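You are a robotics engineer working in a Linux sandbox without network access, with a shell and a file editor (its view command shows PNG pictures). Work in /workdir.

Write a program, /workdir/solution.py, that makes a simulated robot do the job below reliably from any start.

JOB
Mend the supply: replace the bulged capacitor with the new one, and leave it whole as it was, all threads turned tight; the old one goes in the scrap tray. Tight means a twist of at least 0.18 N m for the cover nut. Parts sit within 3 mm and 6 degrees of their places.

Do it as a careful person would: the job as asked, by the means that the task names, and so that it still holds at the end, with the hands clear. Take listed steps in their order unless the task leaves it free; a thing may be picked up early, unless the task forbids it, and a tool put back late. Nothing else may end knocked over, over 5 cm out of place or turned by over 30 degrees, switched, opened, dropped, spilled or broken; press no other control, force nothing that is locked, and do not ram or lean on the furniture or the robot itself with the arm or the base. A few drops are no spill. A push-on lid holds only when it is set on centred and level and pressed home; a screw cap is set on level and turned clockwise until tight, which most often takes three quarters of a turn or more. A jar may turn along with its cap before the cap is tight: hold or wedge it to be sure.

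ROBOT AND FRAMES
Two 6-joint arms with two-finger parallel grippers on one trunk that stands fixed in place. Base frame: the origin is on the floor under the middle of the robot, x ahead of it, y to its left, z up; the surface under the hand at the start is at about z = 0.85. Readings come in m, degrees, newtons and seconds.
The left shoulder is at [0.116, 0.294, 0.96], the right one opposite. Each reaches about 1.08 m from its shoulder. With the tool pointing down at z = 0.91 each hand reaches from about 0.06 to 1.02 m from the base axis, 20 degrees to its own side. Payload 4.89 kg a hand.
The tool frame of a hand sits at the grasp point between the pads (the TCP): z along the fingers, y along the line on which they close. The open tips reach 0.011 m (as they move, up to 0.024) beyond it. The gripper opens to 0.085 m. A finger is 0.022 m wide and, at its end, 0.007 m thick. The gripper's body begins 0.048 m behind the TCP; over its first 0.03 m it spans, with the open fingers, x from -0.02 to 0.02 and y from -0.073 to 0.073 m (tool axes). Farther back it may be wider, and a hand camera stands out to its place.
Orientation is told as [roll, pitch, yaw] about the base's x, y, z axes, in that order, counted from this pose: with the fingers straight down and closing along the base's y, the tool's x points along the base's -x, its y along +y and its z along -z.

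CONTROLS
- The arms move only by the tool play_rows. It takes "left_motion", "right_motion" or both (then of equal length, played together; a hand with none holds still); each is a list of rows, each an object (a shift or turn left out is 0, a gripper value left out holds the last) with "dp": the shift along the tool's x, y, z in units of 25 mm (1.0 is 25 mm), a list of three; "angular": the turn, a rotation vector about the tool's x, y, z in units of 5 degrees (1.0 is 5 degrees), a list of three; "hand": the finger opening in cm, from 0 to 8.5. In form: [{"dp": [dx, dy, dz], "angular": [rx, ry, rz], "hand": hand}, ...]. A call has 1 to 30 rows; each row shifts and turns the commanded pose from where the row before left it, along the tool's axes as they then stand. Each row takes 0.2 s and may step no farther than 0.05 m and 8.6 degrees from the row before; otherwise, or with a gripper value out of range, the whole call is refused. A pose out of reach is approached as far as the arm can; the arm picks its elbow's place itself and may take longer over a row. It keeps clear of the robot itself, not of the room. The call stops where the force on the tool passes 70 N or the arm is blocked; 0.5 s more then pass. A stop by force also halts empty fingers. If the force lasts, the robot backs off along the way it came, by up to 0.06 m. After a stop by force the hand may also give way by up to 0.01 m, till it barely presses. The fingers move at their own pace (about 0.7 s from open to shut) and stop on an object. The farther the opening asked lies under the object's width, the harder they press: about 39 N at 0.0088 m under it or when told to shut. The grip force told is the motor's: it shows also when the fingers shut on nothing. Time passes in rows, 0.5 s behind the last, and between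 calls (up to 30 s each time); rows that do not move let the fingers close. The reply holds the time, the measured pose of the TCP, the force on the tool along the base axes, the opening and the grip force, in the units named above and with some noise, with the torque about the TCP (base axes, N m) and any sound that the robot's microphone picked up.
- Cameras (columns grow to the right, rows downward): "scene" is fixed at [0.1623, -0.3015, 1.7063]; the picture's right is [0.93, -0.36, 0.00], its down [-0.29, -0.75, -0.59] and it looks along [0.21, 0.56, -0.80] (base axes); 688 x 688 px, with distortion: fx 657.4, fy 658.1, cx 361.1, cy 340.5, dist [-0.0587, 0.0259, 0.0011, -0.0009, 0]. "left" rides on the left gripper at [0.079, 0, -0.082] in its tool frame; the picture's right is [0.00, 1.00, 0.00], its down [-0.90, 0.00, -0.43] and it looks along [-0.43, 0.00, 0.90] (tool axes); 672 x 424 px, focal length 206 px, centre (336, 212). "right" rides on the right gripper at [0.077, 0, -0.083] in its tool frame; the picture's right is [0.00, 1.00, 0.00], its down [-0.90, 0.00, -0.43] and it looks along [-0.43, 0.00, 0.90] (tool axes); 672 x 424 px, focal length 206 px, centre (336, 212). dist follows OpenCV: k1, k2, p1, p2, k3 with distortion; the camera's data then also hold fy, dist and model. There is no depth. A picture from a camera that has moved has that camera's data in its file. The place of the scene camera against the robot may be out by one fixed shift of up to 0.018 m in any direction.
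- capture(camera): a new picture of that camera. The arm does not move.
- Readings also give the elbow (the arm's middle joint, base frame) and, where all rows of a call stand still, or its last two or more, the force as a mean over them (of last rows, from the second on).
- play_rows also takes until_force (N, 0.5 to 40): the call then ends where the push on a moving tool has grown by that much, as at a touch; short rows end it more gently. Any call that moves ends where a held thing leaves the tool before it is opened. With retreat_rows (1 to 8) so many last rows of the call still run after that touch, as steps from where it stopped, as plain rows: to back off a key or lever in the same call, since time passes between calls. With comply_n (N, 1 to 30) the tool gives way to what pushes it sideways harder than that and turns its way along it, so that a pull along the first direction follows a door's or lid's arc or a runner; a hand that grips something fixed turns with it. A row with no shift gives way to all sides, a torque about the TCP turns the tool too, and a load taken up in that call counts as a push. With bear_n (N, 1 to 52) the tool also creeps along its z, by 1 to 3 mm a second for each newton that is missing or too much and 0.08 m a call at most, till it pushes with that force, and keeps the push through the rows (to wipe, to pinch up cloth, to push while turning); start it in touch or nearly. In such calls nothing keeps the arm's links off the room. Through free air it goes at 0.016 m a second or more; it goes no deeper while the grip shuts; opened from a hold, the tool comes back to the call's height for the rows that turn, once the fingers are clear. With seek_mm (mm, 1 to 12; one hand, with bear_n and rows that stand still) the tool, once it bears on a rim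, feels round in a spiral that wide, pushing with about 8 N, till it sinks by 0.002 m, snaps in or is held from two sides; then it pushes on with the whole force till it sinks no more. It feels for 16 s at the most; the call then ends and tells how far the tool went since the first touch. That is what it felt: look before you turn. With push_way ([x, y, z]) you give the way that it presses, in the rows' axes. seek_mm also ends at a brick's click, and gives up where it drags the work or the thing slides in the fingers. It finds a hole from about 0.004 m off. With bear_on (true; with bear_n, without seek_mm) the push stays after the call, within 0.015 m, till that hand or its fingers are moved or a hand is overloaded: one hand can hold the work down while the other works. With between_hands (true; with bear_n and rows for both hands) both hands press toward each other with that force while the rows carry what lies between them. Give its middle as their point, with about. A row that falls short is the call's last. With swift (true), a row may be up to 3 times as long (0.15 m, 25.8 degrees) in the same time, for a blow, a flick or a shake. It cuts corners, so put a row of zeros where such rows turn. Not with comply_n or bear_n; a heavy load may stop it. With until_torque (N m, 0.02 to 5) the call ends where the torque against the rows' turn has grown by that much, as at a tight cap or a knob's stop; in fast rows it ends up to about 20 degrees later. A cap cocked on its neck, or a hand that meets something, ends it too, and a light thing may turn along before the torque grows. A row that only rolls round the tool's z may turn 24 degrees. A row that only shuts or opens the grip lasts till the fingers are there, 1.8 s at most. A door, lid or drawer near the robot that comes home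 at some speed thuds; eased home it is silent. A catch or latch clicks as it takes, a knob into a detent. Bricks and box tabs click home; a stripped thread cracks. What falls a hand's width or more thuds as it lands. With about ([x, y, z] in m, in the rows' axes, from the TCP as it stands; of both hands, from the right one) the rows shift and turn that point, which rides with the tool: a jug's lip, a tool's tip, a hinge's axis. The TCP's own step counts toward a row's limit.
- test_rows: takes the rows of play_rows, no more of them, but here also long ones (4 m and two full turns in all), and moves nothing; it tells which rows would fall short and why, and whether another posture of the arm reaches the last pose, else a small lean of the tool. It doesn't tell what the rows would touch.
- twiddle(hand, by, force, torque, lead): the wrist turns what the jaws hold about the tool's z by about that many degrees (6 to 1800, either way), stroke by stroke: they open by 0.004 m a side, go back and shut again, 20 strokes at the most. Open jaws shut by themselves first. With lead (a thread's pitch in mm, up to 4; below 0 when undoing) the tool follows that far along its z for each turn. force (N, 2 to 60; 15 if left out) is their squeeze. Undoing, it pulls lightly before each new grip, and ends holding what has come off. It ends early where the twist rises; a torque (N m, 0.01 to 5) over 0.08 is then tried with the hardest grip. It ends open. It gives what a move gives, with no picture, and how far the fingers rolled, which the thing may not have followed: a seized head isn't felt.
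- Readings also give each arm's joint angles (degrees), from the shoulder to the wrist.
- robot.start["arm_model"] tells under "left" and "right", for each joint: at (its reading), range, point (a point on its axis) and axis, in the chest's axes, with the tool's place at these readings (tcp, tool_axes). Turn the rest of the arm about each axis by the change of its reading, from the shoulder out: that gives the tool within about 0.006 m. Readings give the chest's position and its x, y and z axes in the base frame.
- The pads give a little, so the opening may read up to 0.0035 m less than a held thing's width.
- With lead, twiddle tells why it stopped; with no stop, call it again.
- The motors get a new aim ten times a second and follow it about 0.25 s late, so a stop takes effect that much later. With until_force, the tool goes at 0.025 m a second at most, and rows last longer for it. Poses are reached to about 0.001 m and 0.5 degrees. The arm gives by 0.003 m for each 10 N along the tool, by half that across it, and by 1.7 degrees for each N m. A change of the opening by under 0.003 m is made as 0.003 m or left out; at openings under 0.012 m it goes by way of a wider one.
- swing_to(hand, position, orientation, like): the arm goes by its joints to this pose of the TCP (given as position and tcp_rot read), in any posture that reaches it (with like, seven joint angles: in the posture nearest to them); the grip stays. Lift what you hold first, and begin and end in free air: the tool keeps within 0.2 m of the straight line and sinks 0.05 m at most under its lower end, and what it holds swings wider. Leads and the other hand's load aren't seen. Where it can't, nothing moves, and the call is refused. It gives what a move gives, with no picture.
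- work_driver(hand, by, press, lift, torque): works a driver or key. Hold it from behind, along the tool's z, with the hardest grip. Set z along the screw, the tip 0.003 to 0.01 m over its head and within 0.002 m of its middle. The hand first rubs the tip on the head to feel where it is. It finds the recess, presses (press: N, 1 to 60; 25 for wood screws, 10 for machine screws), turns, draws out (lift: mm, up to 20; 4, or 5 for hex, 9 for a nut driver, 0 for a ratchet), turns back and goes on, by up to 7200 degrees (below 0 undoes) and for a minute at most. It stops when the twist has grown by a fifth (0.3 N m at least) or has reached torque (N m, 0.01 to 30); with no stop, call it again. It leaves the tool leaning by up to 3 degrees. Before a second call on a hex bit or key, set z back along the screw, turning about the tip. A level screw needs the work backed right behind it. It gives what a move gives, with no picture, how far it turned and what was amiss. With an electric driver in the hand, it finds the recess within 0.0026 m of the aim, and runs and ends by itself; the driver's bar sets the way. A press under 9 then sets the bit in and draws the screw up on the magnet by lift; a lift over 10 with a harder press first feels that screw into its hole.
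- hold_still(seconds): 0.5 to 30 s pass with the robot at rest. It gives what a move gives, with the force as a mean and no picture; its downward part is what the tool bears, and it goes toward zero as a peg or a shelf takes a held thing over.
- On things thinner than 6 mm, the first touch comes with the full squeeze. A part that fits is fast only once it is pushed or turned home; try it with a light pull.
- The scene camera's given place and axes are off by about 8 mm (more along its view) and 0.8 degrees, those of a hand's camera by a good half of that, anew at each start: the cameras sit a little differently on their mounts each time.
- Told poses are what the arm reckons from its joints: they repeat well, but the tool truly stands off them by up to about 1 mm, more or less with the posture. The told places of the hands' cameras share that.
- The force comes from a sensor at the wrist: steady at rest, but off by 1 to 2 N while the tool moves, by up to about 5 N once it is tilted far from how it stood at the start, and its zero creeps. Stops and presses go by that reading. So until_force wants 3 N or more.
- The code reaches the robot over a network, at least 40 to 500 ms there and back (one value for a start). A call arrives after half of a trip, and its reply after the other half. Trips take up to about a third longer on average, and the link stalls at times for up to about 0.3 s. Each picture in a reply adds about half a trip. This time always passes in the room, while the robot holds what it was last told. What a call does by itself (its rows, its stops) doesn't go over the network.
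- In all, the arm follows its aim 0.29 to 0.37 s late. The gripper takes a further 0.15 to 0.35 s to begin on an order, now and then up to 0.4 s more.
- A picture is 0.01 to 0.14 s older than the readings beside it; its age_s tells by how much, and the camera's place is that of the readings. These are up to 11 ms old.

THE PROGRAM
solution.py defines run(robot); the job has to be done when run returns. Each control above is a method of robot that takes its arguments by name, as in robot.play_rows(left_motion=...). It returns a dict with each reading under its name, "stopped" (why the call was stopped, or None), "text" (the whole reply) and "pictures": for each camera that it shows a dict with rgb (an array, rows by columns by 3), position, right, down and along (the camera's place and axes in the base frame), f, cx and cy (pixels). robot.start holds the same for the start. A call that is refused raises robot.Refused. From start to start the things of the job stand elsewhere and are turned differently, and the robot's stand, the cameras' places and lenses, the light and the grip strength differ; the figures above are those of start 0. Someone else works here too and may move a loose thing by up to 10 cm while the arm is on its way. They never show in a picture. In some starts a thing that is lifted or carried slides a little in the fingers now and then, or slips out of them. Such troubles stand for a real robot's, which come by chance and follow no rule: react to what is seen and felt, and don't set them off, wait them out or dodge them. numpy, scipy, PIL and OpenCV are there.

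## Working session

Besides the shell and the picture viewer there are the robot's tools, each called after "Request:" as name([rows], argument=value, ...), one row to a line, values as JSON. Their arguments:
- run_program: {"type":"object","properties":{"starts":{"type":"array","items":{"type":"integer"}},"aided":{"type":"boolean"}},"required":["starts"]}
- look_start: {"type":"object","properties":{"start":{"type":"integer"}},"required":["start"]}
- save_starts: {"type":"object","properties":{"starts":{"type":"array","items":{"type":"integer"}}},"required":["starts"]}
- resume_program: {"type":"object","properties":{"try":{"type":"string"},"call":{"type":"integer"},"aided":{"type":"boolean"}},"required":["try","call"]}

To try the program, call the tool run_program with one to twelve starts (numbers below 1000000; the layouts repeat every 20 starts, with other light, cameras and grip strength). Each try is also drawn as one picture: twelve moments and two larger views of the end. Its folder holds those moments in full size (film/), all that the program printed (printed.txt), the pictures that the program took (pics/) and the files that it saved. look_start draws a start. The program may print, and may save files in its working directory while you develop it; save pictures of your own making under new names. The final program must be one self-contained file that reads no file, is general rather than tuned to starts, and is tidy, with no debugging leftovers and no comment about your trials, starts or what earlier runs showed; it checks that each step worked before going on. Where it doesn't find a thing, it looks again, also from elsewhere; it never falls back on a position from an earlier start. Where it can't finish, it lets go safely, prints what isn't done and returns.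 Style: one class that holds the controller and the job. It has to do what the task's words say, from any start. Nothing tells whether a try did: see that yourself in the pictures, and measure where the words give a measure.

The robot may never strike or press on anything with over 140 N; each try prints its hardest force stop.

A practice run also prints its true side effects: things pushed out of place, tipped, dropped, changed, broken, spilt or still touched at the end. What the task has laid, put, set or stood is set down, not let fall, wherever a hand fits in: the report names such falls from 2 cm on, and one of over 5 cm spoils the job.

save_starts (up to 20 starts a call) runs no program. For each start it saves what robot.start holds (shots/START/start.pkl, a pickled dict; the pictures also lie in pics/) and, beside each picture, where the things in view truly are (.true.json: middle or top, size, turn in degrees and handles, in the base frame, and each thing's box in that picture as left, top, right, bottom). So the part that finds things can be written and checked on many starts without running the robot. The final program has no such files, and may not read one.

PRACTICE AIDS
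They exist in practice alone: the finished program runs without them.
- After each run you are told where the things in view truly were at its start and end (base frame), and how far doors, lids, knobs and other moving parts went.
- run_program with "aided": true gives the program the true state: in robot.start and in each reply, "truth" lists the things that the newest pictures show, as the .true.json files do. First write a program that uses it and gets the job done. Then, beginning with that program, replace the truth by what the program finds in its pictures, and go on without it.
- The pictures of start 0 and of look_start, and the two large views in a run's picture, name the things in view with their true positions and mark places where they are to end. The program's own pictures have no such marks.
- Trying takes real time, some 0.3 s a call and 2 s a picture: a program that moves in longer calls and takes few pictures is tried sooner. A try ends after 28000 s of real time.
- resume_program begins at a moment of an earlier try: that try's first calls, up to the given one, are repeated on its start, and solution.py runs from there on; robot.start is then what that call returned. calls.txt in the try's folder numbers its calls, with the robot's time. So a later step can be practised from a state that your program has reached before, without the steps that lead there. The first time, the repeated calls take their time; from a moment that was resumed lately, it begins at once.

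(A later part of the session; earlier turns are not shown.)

```bash
cd /workdir/dev && ls && cat p1_head.py p2_motion.py
```

```text
R.py
build.sh
c1.py
dbg.py
e1.py
e2.py
e3.py
e4.py
ed.py
lg.py
lib0.py
m.png
m2.png
mont.py
o1.py
o2.py
p1_head.py
p2_motion.py
p3_old.txt
p3_vision.py
p4_job.py
p4_old.txt
r0.png
r1.png
sc0.png
sc1.png
sc2.png
sc3.png
summ.py
t1.py
t2.py
t3.py
t4.py
t5.py
t6.py
t7.py
tr.py
v0.py
"""Replace the bulged capacitor of a power supply with two arms and their hand cameras."""
from types import SimpleNamespace

import cv2
import numpy as np
from scipy.ndimage import map_coordinates
from scipy.optimize import least_squares
from scipy.spatial.transform import Rotation

# Sizes of the parts in metres. The supply's frame lies in the middle of the label on the
# cover, with x toward the top of its lettering and y along the cover.
LABEL = np.array([0.0195, 0.0953])
COVER = np.array([0.044, 0.194, 0.024])
COVER_HEIGHT = 0.070
STUDS = {"right nut": -0.082, "left nut": 0.082}
SOCKETS = (-0.046, 0.0, 0.046)
NUT_RADIUS, NUT_HEIGHT, NUT_BORE, NUT_PITCH = 0.013, 0.016, 0.0025, 0.0007
CAN_RADIUS, CAN_LENGTH, DISC_RADIUS, PIN_LENGTH = 0.0125, 0.040, 0.009, 0.007
CAN_TOP = -0.007
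VENT_ANGLE = 20
TERMINALS, TERMINALS_AT = np.array([0.019, 0.062, 0.018]), np.array([0.0685, -0.006, -0.044])
TRAY = np.array([0.110, 0.090, 0.026])
TIP = 0.0238
GIVE = 0.0003
CLEAR = 0.135
NUT_START = 0.0045
CAN_GRIP, TOP_GRIP = 0.008, 0.0068
STROKE = 144
TIGHT = 0.25
LOOKOUTS = [(-0.02, -0.25), (0.13, -0.05), (-0.02, 0.0), (-0.02, 0.25), (0.15, 0.2), (0.15, -0.4)]

UP = np.array([0.0, 0.0, 1.0])
IN_PLANE = [0.004, 0.004, 1e-5, 0.01, 0.01, 0.01]
FINGERS_DOWN = np.diag([-1.0, 1.0, -1.0])
SIDE = {"left": 1, "right": -1}


def wrap(angle):
    return (angle + 180.0) % 360.0 - 180.0


def frame(position=(0, 0, 0), turn=(0, 0, 0)):
    """A 4 x 4 pose from a position and a rotation vector in degrees."""
    pose = np.eye(4)
    pose[:3, :3] = Rotation.from_rotvec(np.array(turn, float), degrees=True).as_matrix()
    pose[:3, 3] = position
    return pose


def tool_pose(position, yaw, lean=(0, 0, 0)):
    """Fingers down, turned by yaw and then leant by a rotation vector."""
    pose = frame(position, lean) @ frame(turn=yaw * UP)
    pose[:3, :3] = pose[:3, :3] @ FINGERS_DOWN
    return pose


def yaw_and_lean(pose):
    """The inverse of tool_pose."""
    axis = np.cross(-UP, pose[:3, 2])
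    sine = np.linalg.norm(axis)
    lean = axis / max(sine, 1e-12) * np.degrees(np.arctan2(sine, -pose[2, 2]))
    return bearing(-(frame(turn=-lean) @ pose)[:3, 0]), lean


def bearing(vector):
    return float(np.degrees(np.arctan2(vector[1], vector[0])))


def toward(angle):
    return np.array([np.cos(np.radians(angle)), np.sin(np.radians(angle)), 0.0])


def apply(pose, points):
    return np.asarray(points, float) @ pose[:3, :3].T + pose[:3, 3]


def raised(pose, height):
    return frame(height * UP) @ pose


def circle(radius, z=0.0, count=48):
    angle = np.arange(count) * 2 * np.pi / count
    return np.c_[radius * np.cos(angle), radius * np.sin(angle), np.full(count, z)]


def spiral(step):
    """Level shifts to try in turn, beginning with none."""
    return step * np.array([(0, 0, 0), (1, 0, 0), (-1, 0, 0), (0, 1, 0), (0, -1, 0), (2, 0, 0), (-2, 0, 0)], float)


def rectangle(size, z=0.0):
    return np.c_[np.array([[-1, -1], [1, -1], [1, 1], [-1, 1]]) * size[:2] / 2, np.full(4, z)]


def project(view, points):
    local = (np.asarray(points, float) - view.pose[:3, 3]) @ view.pose[:3, :3]
    return view.centre + view.f * local[..., :2] / np.maximum(local[..., 2:], 1e-4)


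def on_plane(view, pixels, height):
    flat = (np.asarray(pixels, float) - view.centre) / view.f
    ray = np.concatenate([flat, np.ones_like(flat[..., :1])], -1) @ view.pose[:3, :3].T
    return view.pose[:3, 3] + ray * (height - view.pose[2, 3]) / np.minimum(ray[..., 2:], -1e-3)


def sample(image, pixels):
    return map_coordinates(image, [pixels[..., 1], pixels[..., 0]], order=1, mode="nearest")


def fit_outlines(parts, guess, spread, reaches=(5, 3, 2, 2)):
    """Fit convex outlines to the edges of pictures.

    Each part is an image that is bright inside the outline and a function from the
    parameters to the pixels that the outline encloses. Spread is how far each parameter is
    expected to lie from its guess. Gives the parameters and, for each part, the share of
    its outline that lies on an edge.
    """
    guess, spread = np.array(guess, float), np.array(spread, float)
    scaled = np.zeros(len(guess))
    for reach in reaches:
        marks = [edge_marks(image, shape(guess + scaled * spread), reach) for image, shape in parts]
        weight = np.concatenate([mark.weight for mark in marks])

        def misses(values):
            return np.concatenate([
                ((mark.blend @ shape(guess + values * spread) - mark.edge) * mark.normal).sum(1)
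                for mark, (_, shape) in zip(marks, parts)])

        for softness in (reach / 2, reach / 3, reach / 4):
            miss = misses(scaled)
            slope = np.array([misses(scaled + 1e-3 * unit) - miss for unit in np.eye(len(guess))]) * 1e3
            weighted = slope * weight / (1 + (miss / softness) ** 2)
            scaled -= np.linalg.solve(weighted @ slope.T + np.eye(len(guess)), weighted @ miss + scaled)
    hits = (np.abs(misses(scaled)) < 0.8) & (weight > 0.1)
    ends = np.cumsum([len(mark.weight) for mark in marks])[:-1]
    return guess + scaled * spread, [float(part.mean()) for part in np.split(hits, ends)]


def edge_marks(image, pixels, reach):
    """Search across the hull of these pixels for the places where the image falls off."""
    hull = cv2.convexHull(pixels.astype(np.float32), returnPoints=False).ravel()
    after = np.roll(hull, -1)
    sides = pixels[after] - pixels[hull]
    lengths = np.linalg.norm(sides, axis=1) + 1e-9
    ends = np.cumsum(lengths)
    count = int(np.clip(ends[-1] / 1.5, 16, 240))
    along = (np.arange(count) + 0.5) * ends[-1] / count
    side = np.searchsorted(ends, along)
    share = 1 - (ends[side] - along) / lengths[side]
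    blend = np.zeros((count, len(pixels)))
    blend[np.arange(count), hull[side]] = 1 - share
    blend[np.arange(count), after[side]] += share
    points = blend @ pixels
    normal = sides[side][:, ::-1] * [1, -1] / lengths[side, None]
    normal *= np.sign(((points - points.mean(0)) * normal).sum(1))[:, None]
    steps = np.arange(-reach - 1.5, reach + 1.6, 0.25)
    profile = sample(image, points[:, None] + steps[:, None] * normal[:, None])
    fall, steps = np.maximum(profile[:, :-4] - profile[:, 4:], 0), steps[2:-2]
    peak = steps[4:-4][fall[:, 4:-4].argmax(1)]
    strength = fall[:, 4:-4].max(1)
    crest = np.maximum(fall - 0.5 * strength[:, None], 0) * (np.abs(steps - peak[:, None]) < 1.6)
    offset = (crest * steps).sum(1) / (crest.sum(1) + 1e-9)
    inside = ((points > 2) & (points < np.array(image.shape[::-1]) - 3)).all(1)
    weight = np.minimum(strength / max(np.percentile(strength, 75), 6.0), 1) ** 2 * inside
    return SimpleNamespace(blend=blend, normal=normal, weight=weight,
                           edge=points + offset[:, None] * normal)


class Mender:
    """Controls the robot and does the job."""

    def __init__(self, robot):
        self.robot = robot
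        self.state = dict(robot.start)
        self.aim = {hand: self.tool(hand) for hand in SIDE}
        self.held = {hand: None for hand in SIDE}
        self.mount = {hand: np.eye(4) for hand in SIDE}
        self.camera = {
            hand: np.linalg.inv(self.tool(hand)) @ self.told_pose(robot.start["pictures"][hand])
            for hand in SIDE}
        self.supply = {}
        self.table = 0.85
        self.edge = -np.inf
        self.places = {}
        self.turns = dict.fromkeys(STUDS, 0.0)
        self.cover_home = None
        self.cover_way = None
        self.seat = None

    # Moving

    def tool(self, hand):
        pose = frame(self.state[hand + "_position"])
        turn = Rotation.from_euler("xyz", self.state[hand + "_tcp_rot"], degrees=True)
        pose[:3, :3] = turn.as_matrix() @ FINGERS_DOWN
        return pose

    def heading(self, hand, position):
        """The yaw at which the wrist is in the middle of its range at this position."""
        arm = self.robot.start["arm_model"][hand]
        first, last = np.array(arm["point"][0]), np.array(arm["point"][-1])
        offset = np.dot(last - first, arm["axis"][1])
        reach = (position - first - self.state["chest position"])[:2]
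        return bearing(reach) - np.degrees(np.arcsin(np.clip(offset / np.linalg.norm(reach), -1, 1)))

    def wrist(self, hand, position, yaw):
        return wrap(yaw - self.heading(hand, position))

    def play(self, hand, rows, **limits):
        """Play rows and keep track of the commanded pose. True if the call was stopped."""
        for first in range(0, len(rows), 30):
            part = rows[first:first + 30]
            reply = self.robot.play_rows(**{hand + "_motion": part}, **limits)
            self.state.update(reply)
            for row in part:
                self.aim[hand] = self.aim[hand] @ frame(
                    np.multiply(row.get("dp", (0, 0, 0)), 0.025), np.multiply(row.get("angular", (0, 0, 0)), 5))
            astray = np.linalg.norm(self.aim[hand][:3, 3] - self.tool(hand)[:3, 3]) > 0.003
            if reply["stopped"] or (astray and np.linalg.norm(self.state[hand + "_force"]) < 4):
                self.aim[hand] = self.tool(hand)
            if reply["stopped"]:
                return True
        return False

    def rows_to(self, hand, goal, step):
        """Rows along a straight line that never take the wrist past the end of its range."""
        start = self.aim[hand]
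        (yaw_a, lean_a), (yaw_b, lean_b) = yaw_and_lean(start), yaw_and_lean(goal)
        a, b = start[:3, 3], goal[:3, 3]
        swing = wrap(self.heading(hand, b) - self.heading(hand, a))
        turn = swing + self.wrist(hand, b, yaw_b) - self.wrist(hand, a, yaw_a)
        angle = abs(turn) + np.linalg.norm(lean_b - lean_a)
        count = int(max(np.ceil(np.linalg.norm(b - a) / step), np.ceil(angle / 8.3), 1))
        rows, last = [], start
        for share in np.arange(1, count + 1) / count:
            pose = tool_pose(a + share * (b - a), yaw_a + share * turn, lean_a + share * (lean_b - lean_a))
            change = np.linalg.inv(last) @ pose
            shift = np.round(change[:3, 3], 4)  # the robot takes shifts in tenths of a millimetre
            angular = Rotation.from_matrix(change[:3, :3]).as_rotvec(degrees=True)
            rows.append({"dp": (shift / 0.025).tolist(), "angular": (angular / 5).tolist()})
            last = last @ frame(shift, angular)
        return rows

    def correct(self, hand):
        """Draw the reckoned command toward the pose that the hand really has in free air."""
        miss = np.linalg.inv(self.aim[hand]) @ self.tool(hand)
        turn = Rotation.from_matrix(miss[:3, :3]).as_rotvec(degrees=True)
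        self.aim[hand] = self.aim[hand] @ frame(0.75 * miss[:3, 3], 0.5 * turn)

    def move(self, hand, goal, opening=None, step=0.03):
        """Go through free air, and make sure that the hand got there with what it holds."""
        rows = self.rows_to(hand, goal, step)
        if opening is not None:
            rows[0]["hand"] = opening * 100
        stopped = self.play(hand, rows)
        self.check_hold(hand)
        if stopped or np.linalg.norm(self.tool(hand)[:3, 3] - goal[:3, 3]) > 0.008:
            raise RuntimeError(f"the {hand} hand did not get to where it was sent")
        self.correct(hand)

    def press(self, hand, goal):
        """Go a short way while in touch with something."""
        self.play(hand, self.rows_to(hand, goal, 0.002))

    def ease(self, hand):
        """Take the push off a hand that bears down on something."""
        self.aim[hand] = self.tool(hand)
        self.press(hand, raised(self.aim[hand], GIVE * self.state[hand + "_force"][2]))
        self.aim[hand] = self.tool(hand)

    def feel(self, hand, goal, force=4.0, step=0.001):
        """Go toward a pose until something is touched. True on a touch."""
        touched = self.play(hand, self.rows_to(hand, goal, step), until_force=force)
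        self.check_hold(hand)
        return touched

    def reach(self, hand, grip, name):
        """Bring the open fingers round a thing."""
        if self.feel(hand, grip, step=0.003):
            raise RuntimeError(f"something is in the way of the {name}")

    def lower(self, hand, goal, beyond=0.004):
        """Come down on a pose where a touch is due. Gives how far above it the hand stopped."""
        for height, step in ((0.014, 0.004), (-beyond, 0.001)):
            if self.aim[hand][2, 3] > goal[2, 3] + height and self.feel(hand, raised(goal, height), step=step):
                break
        return self.tool(hand)[2, 3] - goal[2, 3]

    def rise(self, hand, height, step=0.02):
        """Go straight up to a height above the table."""
        gain = self.table + height - self.aim[hand][2, 3]
        if gain > 0.002:
            self.move(hand, raised(self.aim[hand], gain), step=step)

    def travel(self, hand, goal, opening=None, height=CLEAR):
        """Go up to a clear height, across, and down to the goal."""
        self.rise(hand, height)
        short = self.table + height - goal[2, 3]
        self.move(hand, raised(goal, max(short, 0)), opening)
        if short > 0:
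            self.move(hand, goal)

    def rest(self, hand):
        """Take a hand out of the other's way."""
        position = np.array([0.45, 0.48 * SIDE[hand], self.table + 0.3])
        self.rise(hand, 0.18)
        self.move(hand, tool_pose(position, 0), step=0.045)

    def fingers(self, hand, opening):
        self.play(hand, [{"hand": opening * 100}])

    def grasp(self, hand, name, width):
        self.fingers(hand, 0)
        if abs(self.state[hand + "_grip_width"] - width) > 0.0035:
            self.fingers(hand, min(width + 0.012, 0.085))
            raise RuntimeError(f"the grip on the {name} failed")
        self.held[hand] = (name, width)

    def release(self, hand, margin=0.012):
        width = self.held[hand][1]
        self.held[hand] = None
        self.fingers(hand, width + margin)

    def check_hold(self, hand):
        if self.held[hand] and self.state[hand + "_grip_width"] < self.held[hand][1] - 0.006:
            name, self.held[hand] = self.held[hand][0], None
            self.places[name] = np.append(self.tool(hand)[:2, 3], self.table)
            raise RuntimeError(f"the {name} slipped out of the {hand} hand")

    def back_off(self, hand):
        """Draw a hand back from its work; it keeps only what comes along freely."""
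        if not self.held[hand]:
            self.fingers(hand, min(self.state[hand + "_grip_width"] + 0.01, 0.085))
        self.aim[hand] = self.tool(hand)
        if self.feel(hand, self.aim[hand] @ frame(-0.02 * UP), step=0.002) and self.held[hand]:
            self.release(hand)
        self.move(hand, self.aim[hand] @ frame(-0.04 * UP))
```

```bash
cd /workdir/dev && cat p3_vision.py
```

```text
    # Seeing

    @staticmethod
    def told_pose(picture):
        pose = frame(picture["position"])
        axes = np.array([picture["right"], picture["down"], picture["along"]], float).T
        pose[:3, :3] = Rotation.from_matrix(axes).as_matrix()
        return pose

    def make_view(self, hand, picture):
        rgb = np.ascontiguousarray(picture["rgb"][..., :3], dtype=np.uint8)
        red, green, blue = rgb.astype(np.float32).transpose(2, 0, 1)
        told = self.told_pose(picture)
        return SimpleNamespace(
            rgb=rgb, told=told, pose=told @ self.mount[hand], tool=told @ np.linalg.inv(self.camera[hand]),
            f=picture["f"], centre=np.array([picture["cx"], picture["cy"]]) - 0.5,
            red=red, grey=(red + green + blue) / 3, blue=blue - green, yellow=(red + green) / 2 - blue)

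    def look(self, hand):
        return self.make_view(hand, self.robot.capture(camera=hand)["pictures"][hand])

    def look_down_on(self, hand, point, distance, yaw=0.0, opening=None):
        """Take a picture with the camera straight above a point."""
        goal = tool_pose((0, 0, 0), yaw)
        goal[:3, 3] = point + distance * UP - apply(goal, self.camera[hand][:3, 3])
        self.travel(hand, raised(goal, max(self.table + CLEAR - goal[2, 3], 0)), opening)
        return self.look(hand)

    def search(self, hand, near, see):
        """Look near a point and then all over the table, until see finds something."""
        lookouts = [(self.at(hand, x, y, -COVER_HEIGHT), 0.36) for x, y in LOOKOUTS]
        lookouts.sort(key=lambda lookout: np.linalg.norm(lookout[0] - near))
        for point, distance in [(near, 0.28)] + lookouts:
            found = see(self.look_down_on(hand, point, distance, opening=None if self.held[hand] else 0.085))
            if found is not None:
                return found
        return None

    @staticmethod
    def plan(view, origin, half, pitch):
        """A view as a map of the plane of a frame: its colours, what of it is seen, its points."""
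        x, y = (np.arange(-size, size + pitch / 2, pitch) for size in np.broadcast_to(half, 2))
        points = apply(origin, np.stack(np.broadcast_arrays(x[:, None], y[None, :], 0.0), -1))
        u, v = project(view, points).astype(np.float32).transpose(2, 0, 1)
        rows, columns = view.grey.shape
        seen = (u >= 0) & (u <= columns - 1) & (v >= 0) & (v <= view.centre[1] + 0.12 * view.f)
        return cv2.remap(view.rgb, u, v, cv2.INTER_LINEAR).astype(np.float32), seen, points

    @staticmethod
    def patches(view, hues, saturation, least):
        """The convex outlines of the patches of one colour."""
        hsv = cv2.cvtColor(view.rgb, cv2.COLOR_RGB2HSV)
        mask = cv2.inRange(hsv, (hues[0], saturation, 45), (hues[1], 255, 255))
        mask = cv2.morphologyEx(mask, cv2.MORPH_CLOSE, np.ones((3, 3), np.uint8))
        contours, _ = cv2.findContours(mask, cv2.RETR_EXTERNAL, cv2.CHAIN_APPROX_NONE)
        return [cv2.convexHull(c)[:, 0].astype(float) for c in contours if cv2.contourArea(c) >= least]

    @staticmethod
    def box(points):
        """The smallest box round points on a level: middle, length, width, bearing of its length."""
        corners = cv2.boxPoints(cv2.minAreaRect((points[:, :2] * 1000).astype(np.float32))) / 1000.0
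        short, long = sorted((corners[1] - corners[0], corners[2] - corners[1]), key=np.linalg.norm)
        middle = np.append(corners.mean(0), points[0, 2])
        return middle, np.linalg.norm(long), np.linalg.norm(short), bearing(long)

    def see_label(self, view, height):
        """The cover's label at about this height: its level frame and its corners in the picture."""
        for hull in sorted(self.patches(view, (18, 36), 110, 80), key=len, reverse=True):
            _, length, width, _ = self.box(on_plane(view, hull, height))
            if not (0.7 < length / LABEL[1] < 1.35 and 3.6 < length / width < 6.5) or len(hull) < 4:
                continue
            corners = cv2.approxPolyN(hull.astype(np.float32)[:, None], 4).ravel()
            corners, (hits,) = fit_outlines(
                [(view.yellow, lambda x: x.reshape(4, 2))], corners, np.full(8, 20.0), (3, 2, 2))
            corners = corners.reshape(4, 2)
            points = on_plane(view, corners, height)
            middle, length, width, along = self.box(points)
            if hits < 0.85 or not 4.0 < length / width < 5.8:
                continue
            # The upper line of the lettering is the longer one.
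            ends = [[0.004, y, 0] for y in np.r_[-0.042:-0.029:0.001, 0.030:0.043:0.001]]
            pose = min((frame(middle, (along + turn) * UP) for turn in (90, -90)),
                       key=lambda option: sample(view.grey, project(view, apply(option, ends))).mean())
            model = apply(pose, rectangle(LABEL))
            order = np.linalg.norm(model[:, None] - points[None], axis=2).argmin(1)
            return SimpleNamespace(pose=pose, corners=corners[order])
        return None

    @staticmethod
    def fit_label(view, label, guess, spread):
        """The label's pose, as near to a guess as its corners allow."""
        def moved(x):
            return guess @ frame(x[:3] * spread[:3], x[3:] * spread[3:])

        def misses(x):
            return np.r_[(project(view, apply(moved(x), rectangle(LABEL))) - label.corners).ravel() / 0.2, x]

        spread = np.array(spread, float)
        return moved(least_squares(misses, np.zeros(6)).x)

    @staticmethod
    def fit_part(view, shapes, guess, spread, reaches=(4, 3, 2, 2)):
        """The pose of a part, given as pairs of an image and points in its frame, and how well it fits."""
        def moved(x):
            return guess @ frame(x[:3], x[3:])

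        parts = [(image, lambda x, points=points: project(view, apply(moved(x), points)))
                 for image, points in shapes]
        x, hits = fit_outlines(parts, np.zeros(6), spread, reaches)
        return moved(x), hits

    @staticmethod
    def centre_on(view, image, guess, inner, outer, reach):
        """Shift a frame in its plane to where the image is brightest on inner and darkest on outer points."""
        steps = np.arange(-reach, reach + 1e-6, 0.0007)
        shifts = np.stack(np.broadcast_arrays(steps[:, None], steps[None, :], 0.0), -1).reshape(-1, 1, 3)
        inside, outside = (sample(image, project(view, apply(guess, shifts + points))) for points in (inner, outer))
        score = np.percentile(inside, 25, axis=1) - np.percentile(outside, 75, axis=1)
        return guess @ frame(shifts[score.argmax(), 0]), float(score.max())

    def fit_nut(self, view, guess):
        """The frame of a nut's top face near a guess, or None."""
        body = np.r_[circle(NUT_RADIUS - 0.0003, -0.001), circle(NUT_RADIUS - 0.0003, 0.001 - NUT_HEIGHT)]
        pose, (hits,) = self.fit_part(view, [(-np.minimum(view.grey, 130), body)], guess, IN_PLANE)
        return pose if hits > 0.6 and self.is_nut(view, pose) else None

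    @staticmethod
    def is_nut(view, top):
        """Whether this frame lies on a dark disc with a lighter ground round it."""
        inside, outside = (sample(view.grey, project(view, apply(top, points)))
                           for points in (circle(0.009), circle(0.02, -NUT_HEIGHT)))
        return np.percentile(inside, 75) < 0.6 * np.percentile(outside, 70)

    def see_bore(self, view, guess):
        """The frame of a nut's top face by its bore, seen from close by, or None."""
        dark = -np.minimum(view.grey, 70)
        face = np.r_[circle(0.0045, count=16), circle(0.007, count=16)]
        guess, contrast = self.centre_on(view, dark, guess, circle(0.0012, count=8), face, 0.008)
        pose, (hits,) = self.fit_part(view, [(dark, circle(NUT_BORE))], guess, IN_PLANE, (2, 2))
        return pose if contrast > 3 and hits > 0.6 else None

    def see_nut(self, view, around):
        """The frame of the nut that stands on the table nearest to a point, or None."""
        colours, seen, points = self.plan(view, frame(around + NUT_HEIGHT / 2 * UP), 0.25, 0.001)
        dark = ((colours.max(2) < 0.45 * np.percentile(colours.max(2)[seen], 75)) & seen).astype(np.uint8)
        dark = cv2.morphologyEx(dark, cv2.MORPH_CLOSE, cv2.getStructuringElement(cv2.MORPH_ELLIPSE, (7, 7)))
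        depth = cv2.distanceTransform(dark, cv2.DIST_L2, 5)
        peaks = (depth >= cv2.dilate(depth, np.ones((25, 25), np.uint8))) & (depth > 10) & (depth < 17)
        _, _, _, middles = cv2.connectedComponentsWithStats(cv2.dilate(peaks.astype(np.uint8), np.ones((9, 9))))
        nuts = [self.fit_nut(view, frame(points[int(row), int(column)] + NUT_HEIGHT / 2 * UP))
                for column, row in middles[1:]]
        return min((nut for nut in nuts if nut is not None), default=None,
                   key=lambda nut: np.linalg.norm(nut[:2, 3] - around[:2]))

    def fit_new(self, view, guess, spread, reach):
        """The frame of the new capacitor's top, with x toward its stripe, near a guess, or None."""
        blue = np.clip(view.blue / (view.grey + 20) * 100, -5, 40)
        disc = np.r_[circle(0.004, count=12), circle(0.007, count=24)]
        guess, contrast = self.centre_on(view, -blue, guess, disc, circle(0.0108, count=36), reach)
        shapes = [(view.red, circle(DISC_RADIUS)), (view.blue - 0.4 * view.red, self.can_points())]
        pose, hits = self.fit_part(view, shapes, guess, spread, (3, 2, 2))
        if contrast < 8 or hits[0] < 0.5:
            return None
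        rim = sample(view.blue, project(view, apply(pose, circle(0.0105, 0, 360))))
        window = np.convolve(np.tile(rim, 3), np.hanning(61), "same")[360:720]
        pose = pose @ frame(turn=float(window.argmin()) * UP)
        return pose @ frame(turn=(self.vent_angle(view, pose) - VENT_ANGLE + 45) % 90 * UP - 45 * UP)

    @staticmethod
    def vent_angle(view, top):
        """The angle of the cross that is stamped into a capacitor's top."""
        ring = np.mean([sample(view.grey, project(view, apply(top, circle(radius, 0, 180))))
                        for radius in np.linspace(0.003, 0.0068, 6)], axis=0)
        ring /= np.convolve(np.tile(ring, 3), np.ones(45) / 45, "same")[180:360]
        dark = -ring.reshape(4, 45).mean(0)
        lines = np.maximum(dark - np.percentile(dark, 65), 0)
        return np.angle(lines @ np.exp(2j * np.pi * np.arange(45) / 45), deg=True) / 4

    @staticmethod
    def can_points():
        return np.r_[circle(CAN_RADIUS - 0.0002, -0.001), circle(CAN_RADIUS - 0.0002, 0.0005 - CAN_LENGTH)]

    def blue_points(self, view, around, half):
        """A map of what is blue at the height of a lying capacitor, but for the terminals, and its points."""
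        level = np.append(around[:2], self.table + CAN_RADIUS + 0.002)
        colours, seen, points = self.plan(view, frame(level), half, 0.001)
        blue = (colours[..., 2] - colours[..., :2].max(2)) / (colours.mean(2) + 20) > 0.25
        block = apply(self.supply["right"],
                      TERMINALS_AT + np.r_[rectangle(TERMINALS), rectangle(TERMINALS, -TERMINALS[2])])
        hidden = cv2.fillConvexPoly(np.zeros(view.grey.shape, np.uint8),
                                    cv2.convexHull(project(view, block).round().astype(np.int32)), 1)
        return blue & seen & (sample(hidden, project(view, points)) == 0), points

    def see_lying(self, view, around):
        """The middle and the bearing of the new capacitor that lies on the table, or None."""
        blue, points = self.blue_points(view, around, 0.35)
        disc = cv2.getStructuringElement(cv2.MORPH_ELLIPSE, (19, 19))
        count, names = cv2.connectedComponents(cv2.morphologyEx(blue.astype(np.uint8), cv2.MORPH_CLOSE, disc))
        found = []
        for name in range(1, count):
            blob = (names == name) & blue
            if blob.sum() > 120:
                middle, length, width, along = self.box(points[blob])
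                if 0.031 < length < 0.065 and 0.006 < width < 0.04:
                    found.append((middle - 0.002 * UP, along))
        return min(found, default=None, key=lambda thing: np.linalg.norm(thing[0][:2] - around[:2]))

    def see_tray(self, view):
        """The frame of the scrap tray's floor, with x along it, or None."""
        for hull in sorted(self.patches(view, (5, 19), 150, 300), key=len, reverse=True):
            middle, length, width, along = self.box(on_plane(view, hull, self.table + TRAY[2]))
            if 0.85 < length / TRAY[0] < 1.25 and 0.85 < width / TRAY[1] < 1.3:
                return frame(np.append(middle[:2], self.table + 0.004), along * UP)
        return None

    def bare_table(self, view, origin, half, pitch, darkest):
        """A map of where nothing stands on the table, and its points."""
        colours, seen, points = self.plan(view, origin, half, pitch)
        colours = cv2.medianBlur(colours, 3)
        light = colours.mean(2)
        table = np.median(colours[seen & (light >= np.percentile(light[seen], 55))], axis=0)
        tint = np.abs(colours / (light[..., None] + 1) - table / (table.mean() + 1)).max(2)
        return seen & (light > darkest * table.mean()) & (tint < 0.12), light / table.mean(), points

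    def gaps(self, view, origin, radius):
        """The room for a finger on each side of a round thing, along and against the y of its frame."""
        bare, _, points = self.bare_table(view, origin, (0.013, 0.045), 0.001, 0.42)
        beyond = on_plane(view, project(view, points), self.table)[..., 0] < self.edge + 0.004
        taken = (np.flatnonzero((~bare & ~beyond).sum(0) >= 2) - 45) / 1000
        return np.array([min(np.abs(taken[taken * sign >= radius + 0.0025]), default=0.045) - radius
                         for sign in (1, -1)])

    def free_spot(self, view, half):
        """The nearest place beside the supply with so much bare table round it."""
        supply, pitch = self.supply["right"], 0.002
        origin = supply @ frame((0.02, -0.3, -COVER_HEIGHT))
        bare, light, points = self.bare_table(view, origin, (0.22, 0.42), pitch, 0.6)
        steps = cv2.morphologyEx(cv2.medianBlur(light, 5), cv2.MORPH_GRADIENT, np.ones((3, 3), np.uint8))
        _, names, sizes, _ = cv2.connectedComponentsWithStats((bare & (steps < 0.12)).astype(np.uint8), connectivity=4)
        free = (names == 1 + sizes[1:, cv2.CC_STAT_AREA].argmax()).astype(np.uint8)
        self.edge = np.percentile(points[free > 0][:, 0], 0.5) - 0.004
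        free = cv2.morphologyEx(free, cv2.MORPH_CLOSE, np.ones((5, 5), np.uint8))
        kernel = np.ones([int(2 * size / pitch) | 1 for size in half], np.uint8)
        options = points[cv2.erode(free, kernel, borderValue=0) > 0]
        if not len(options):
            raise RuntimeError("there is no free place on the table")
        return options[np.linalg.norm(options - origin[:3, 3] - 0.12 * supply[:3, 1], axis=1).argmin()]
```

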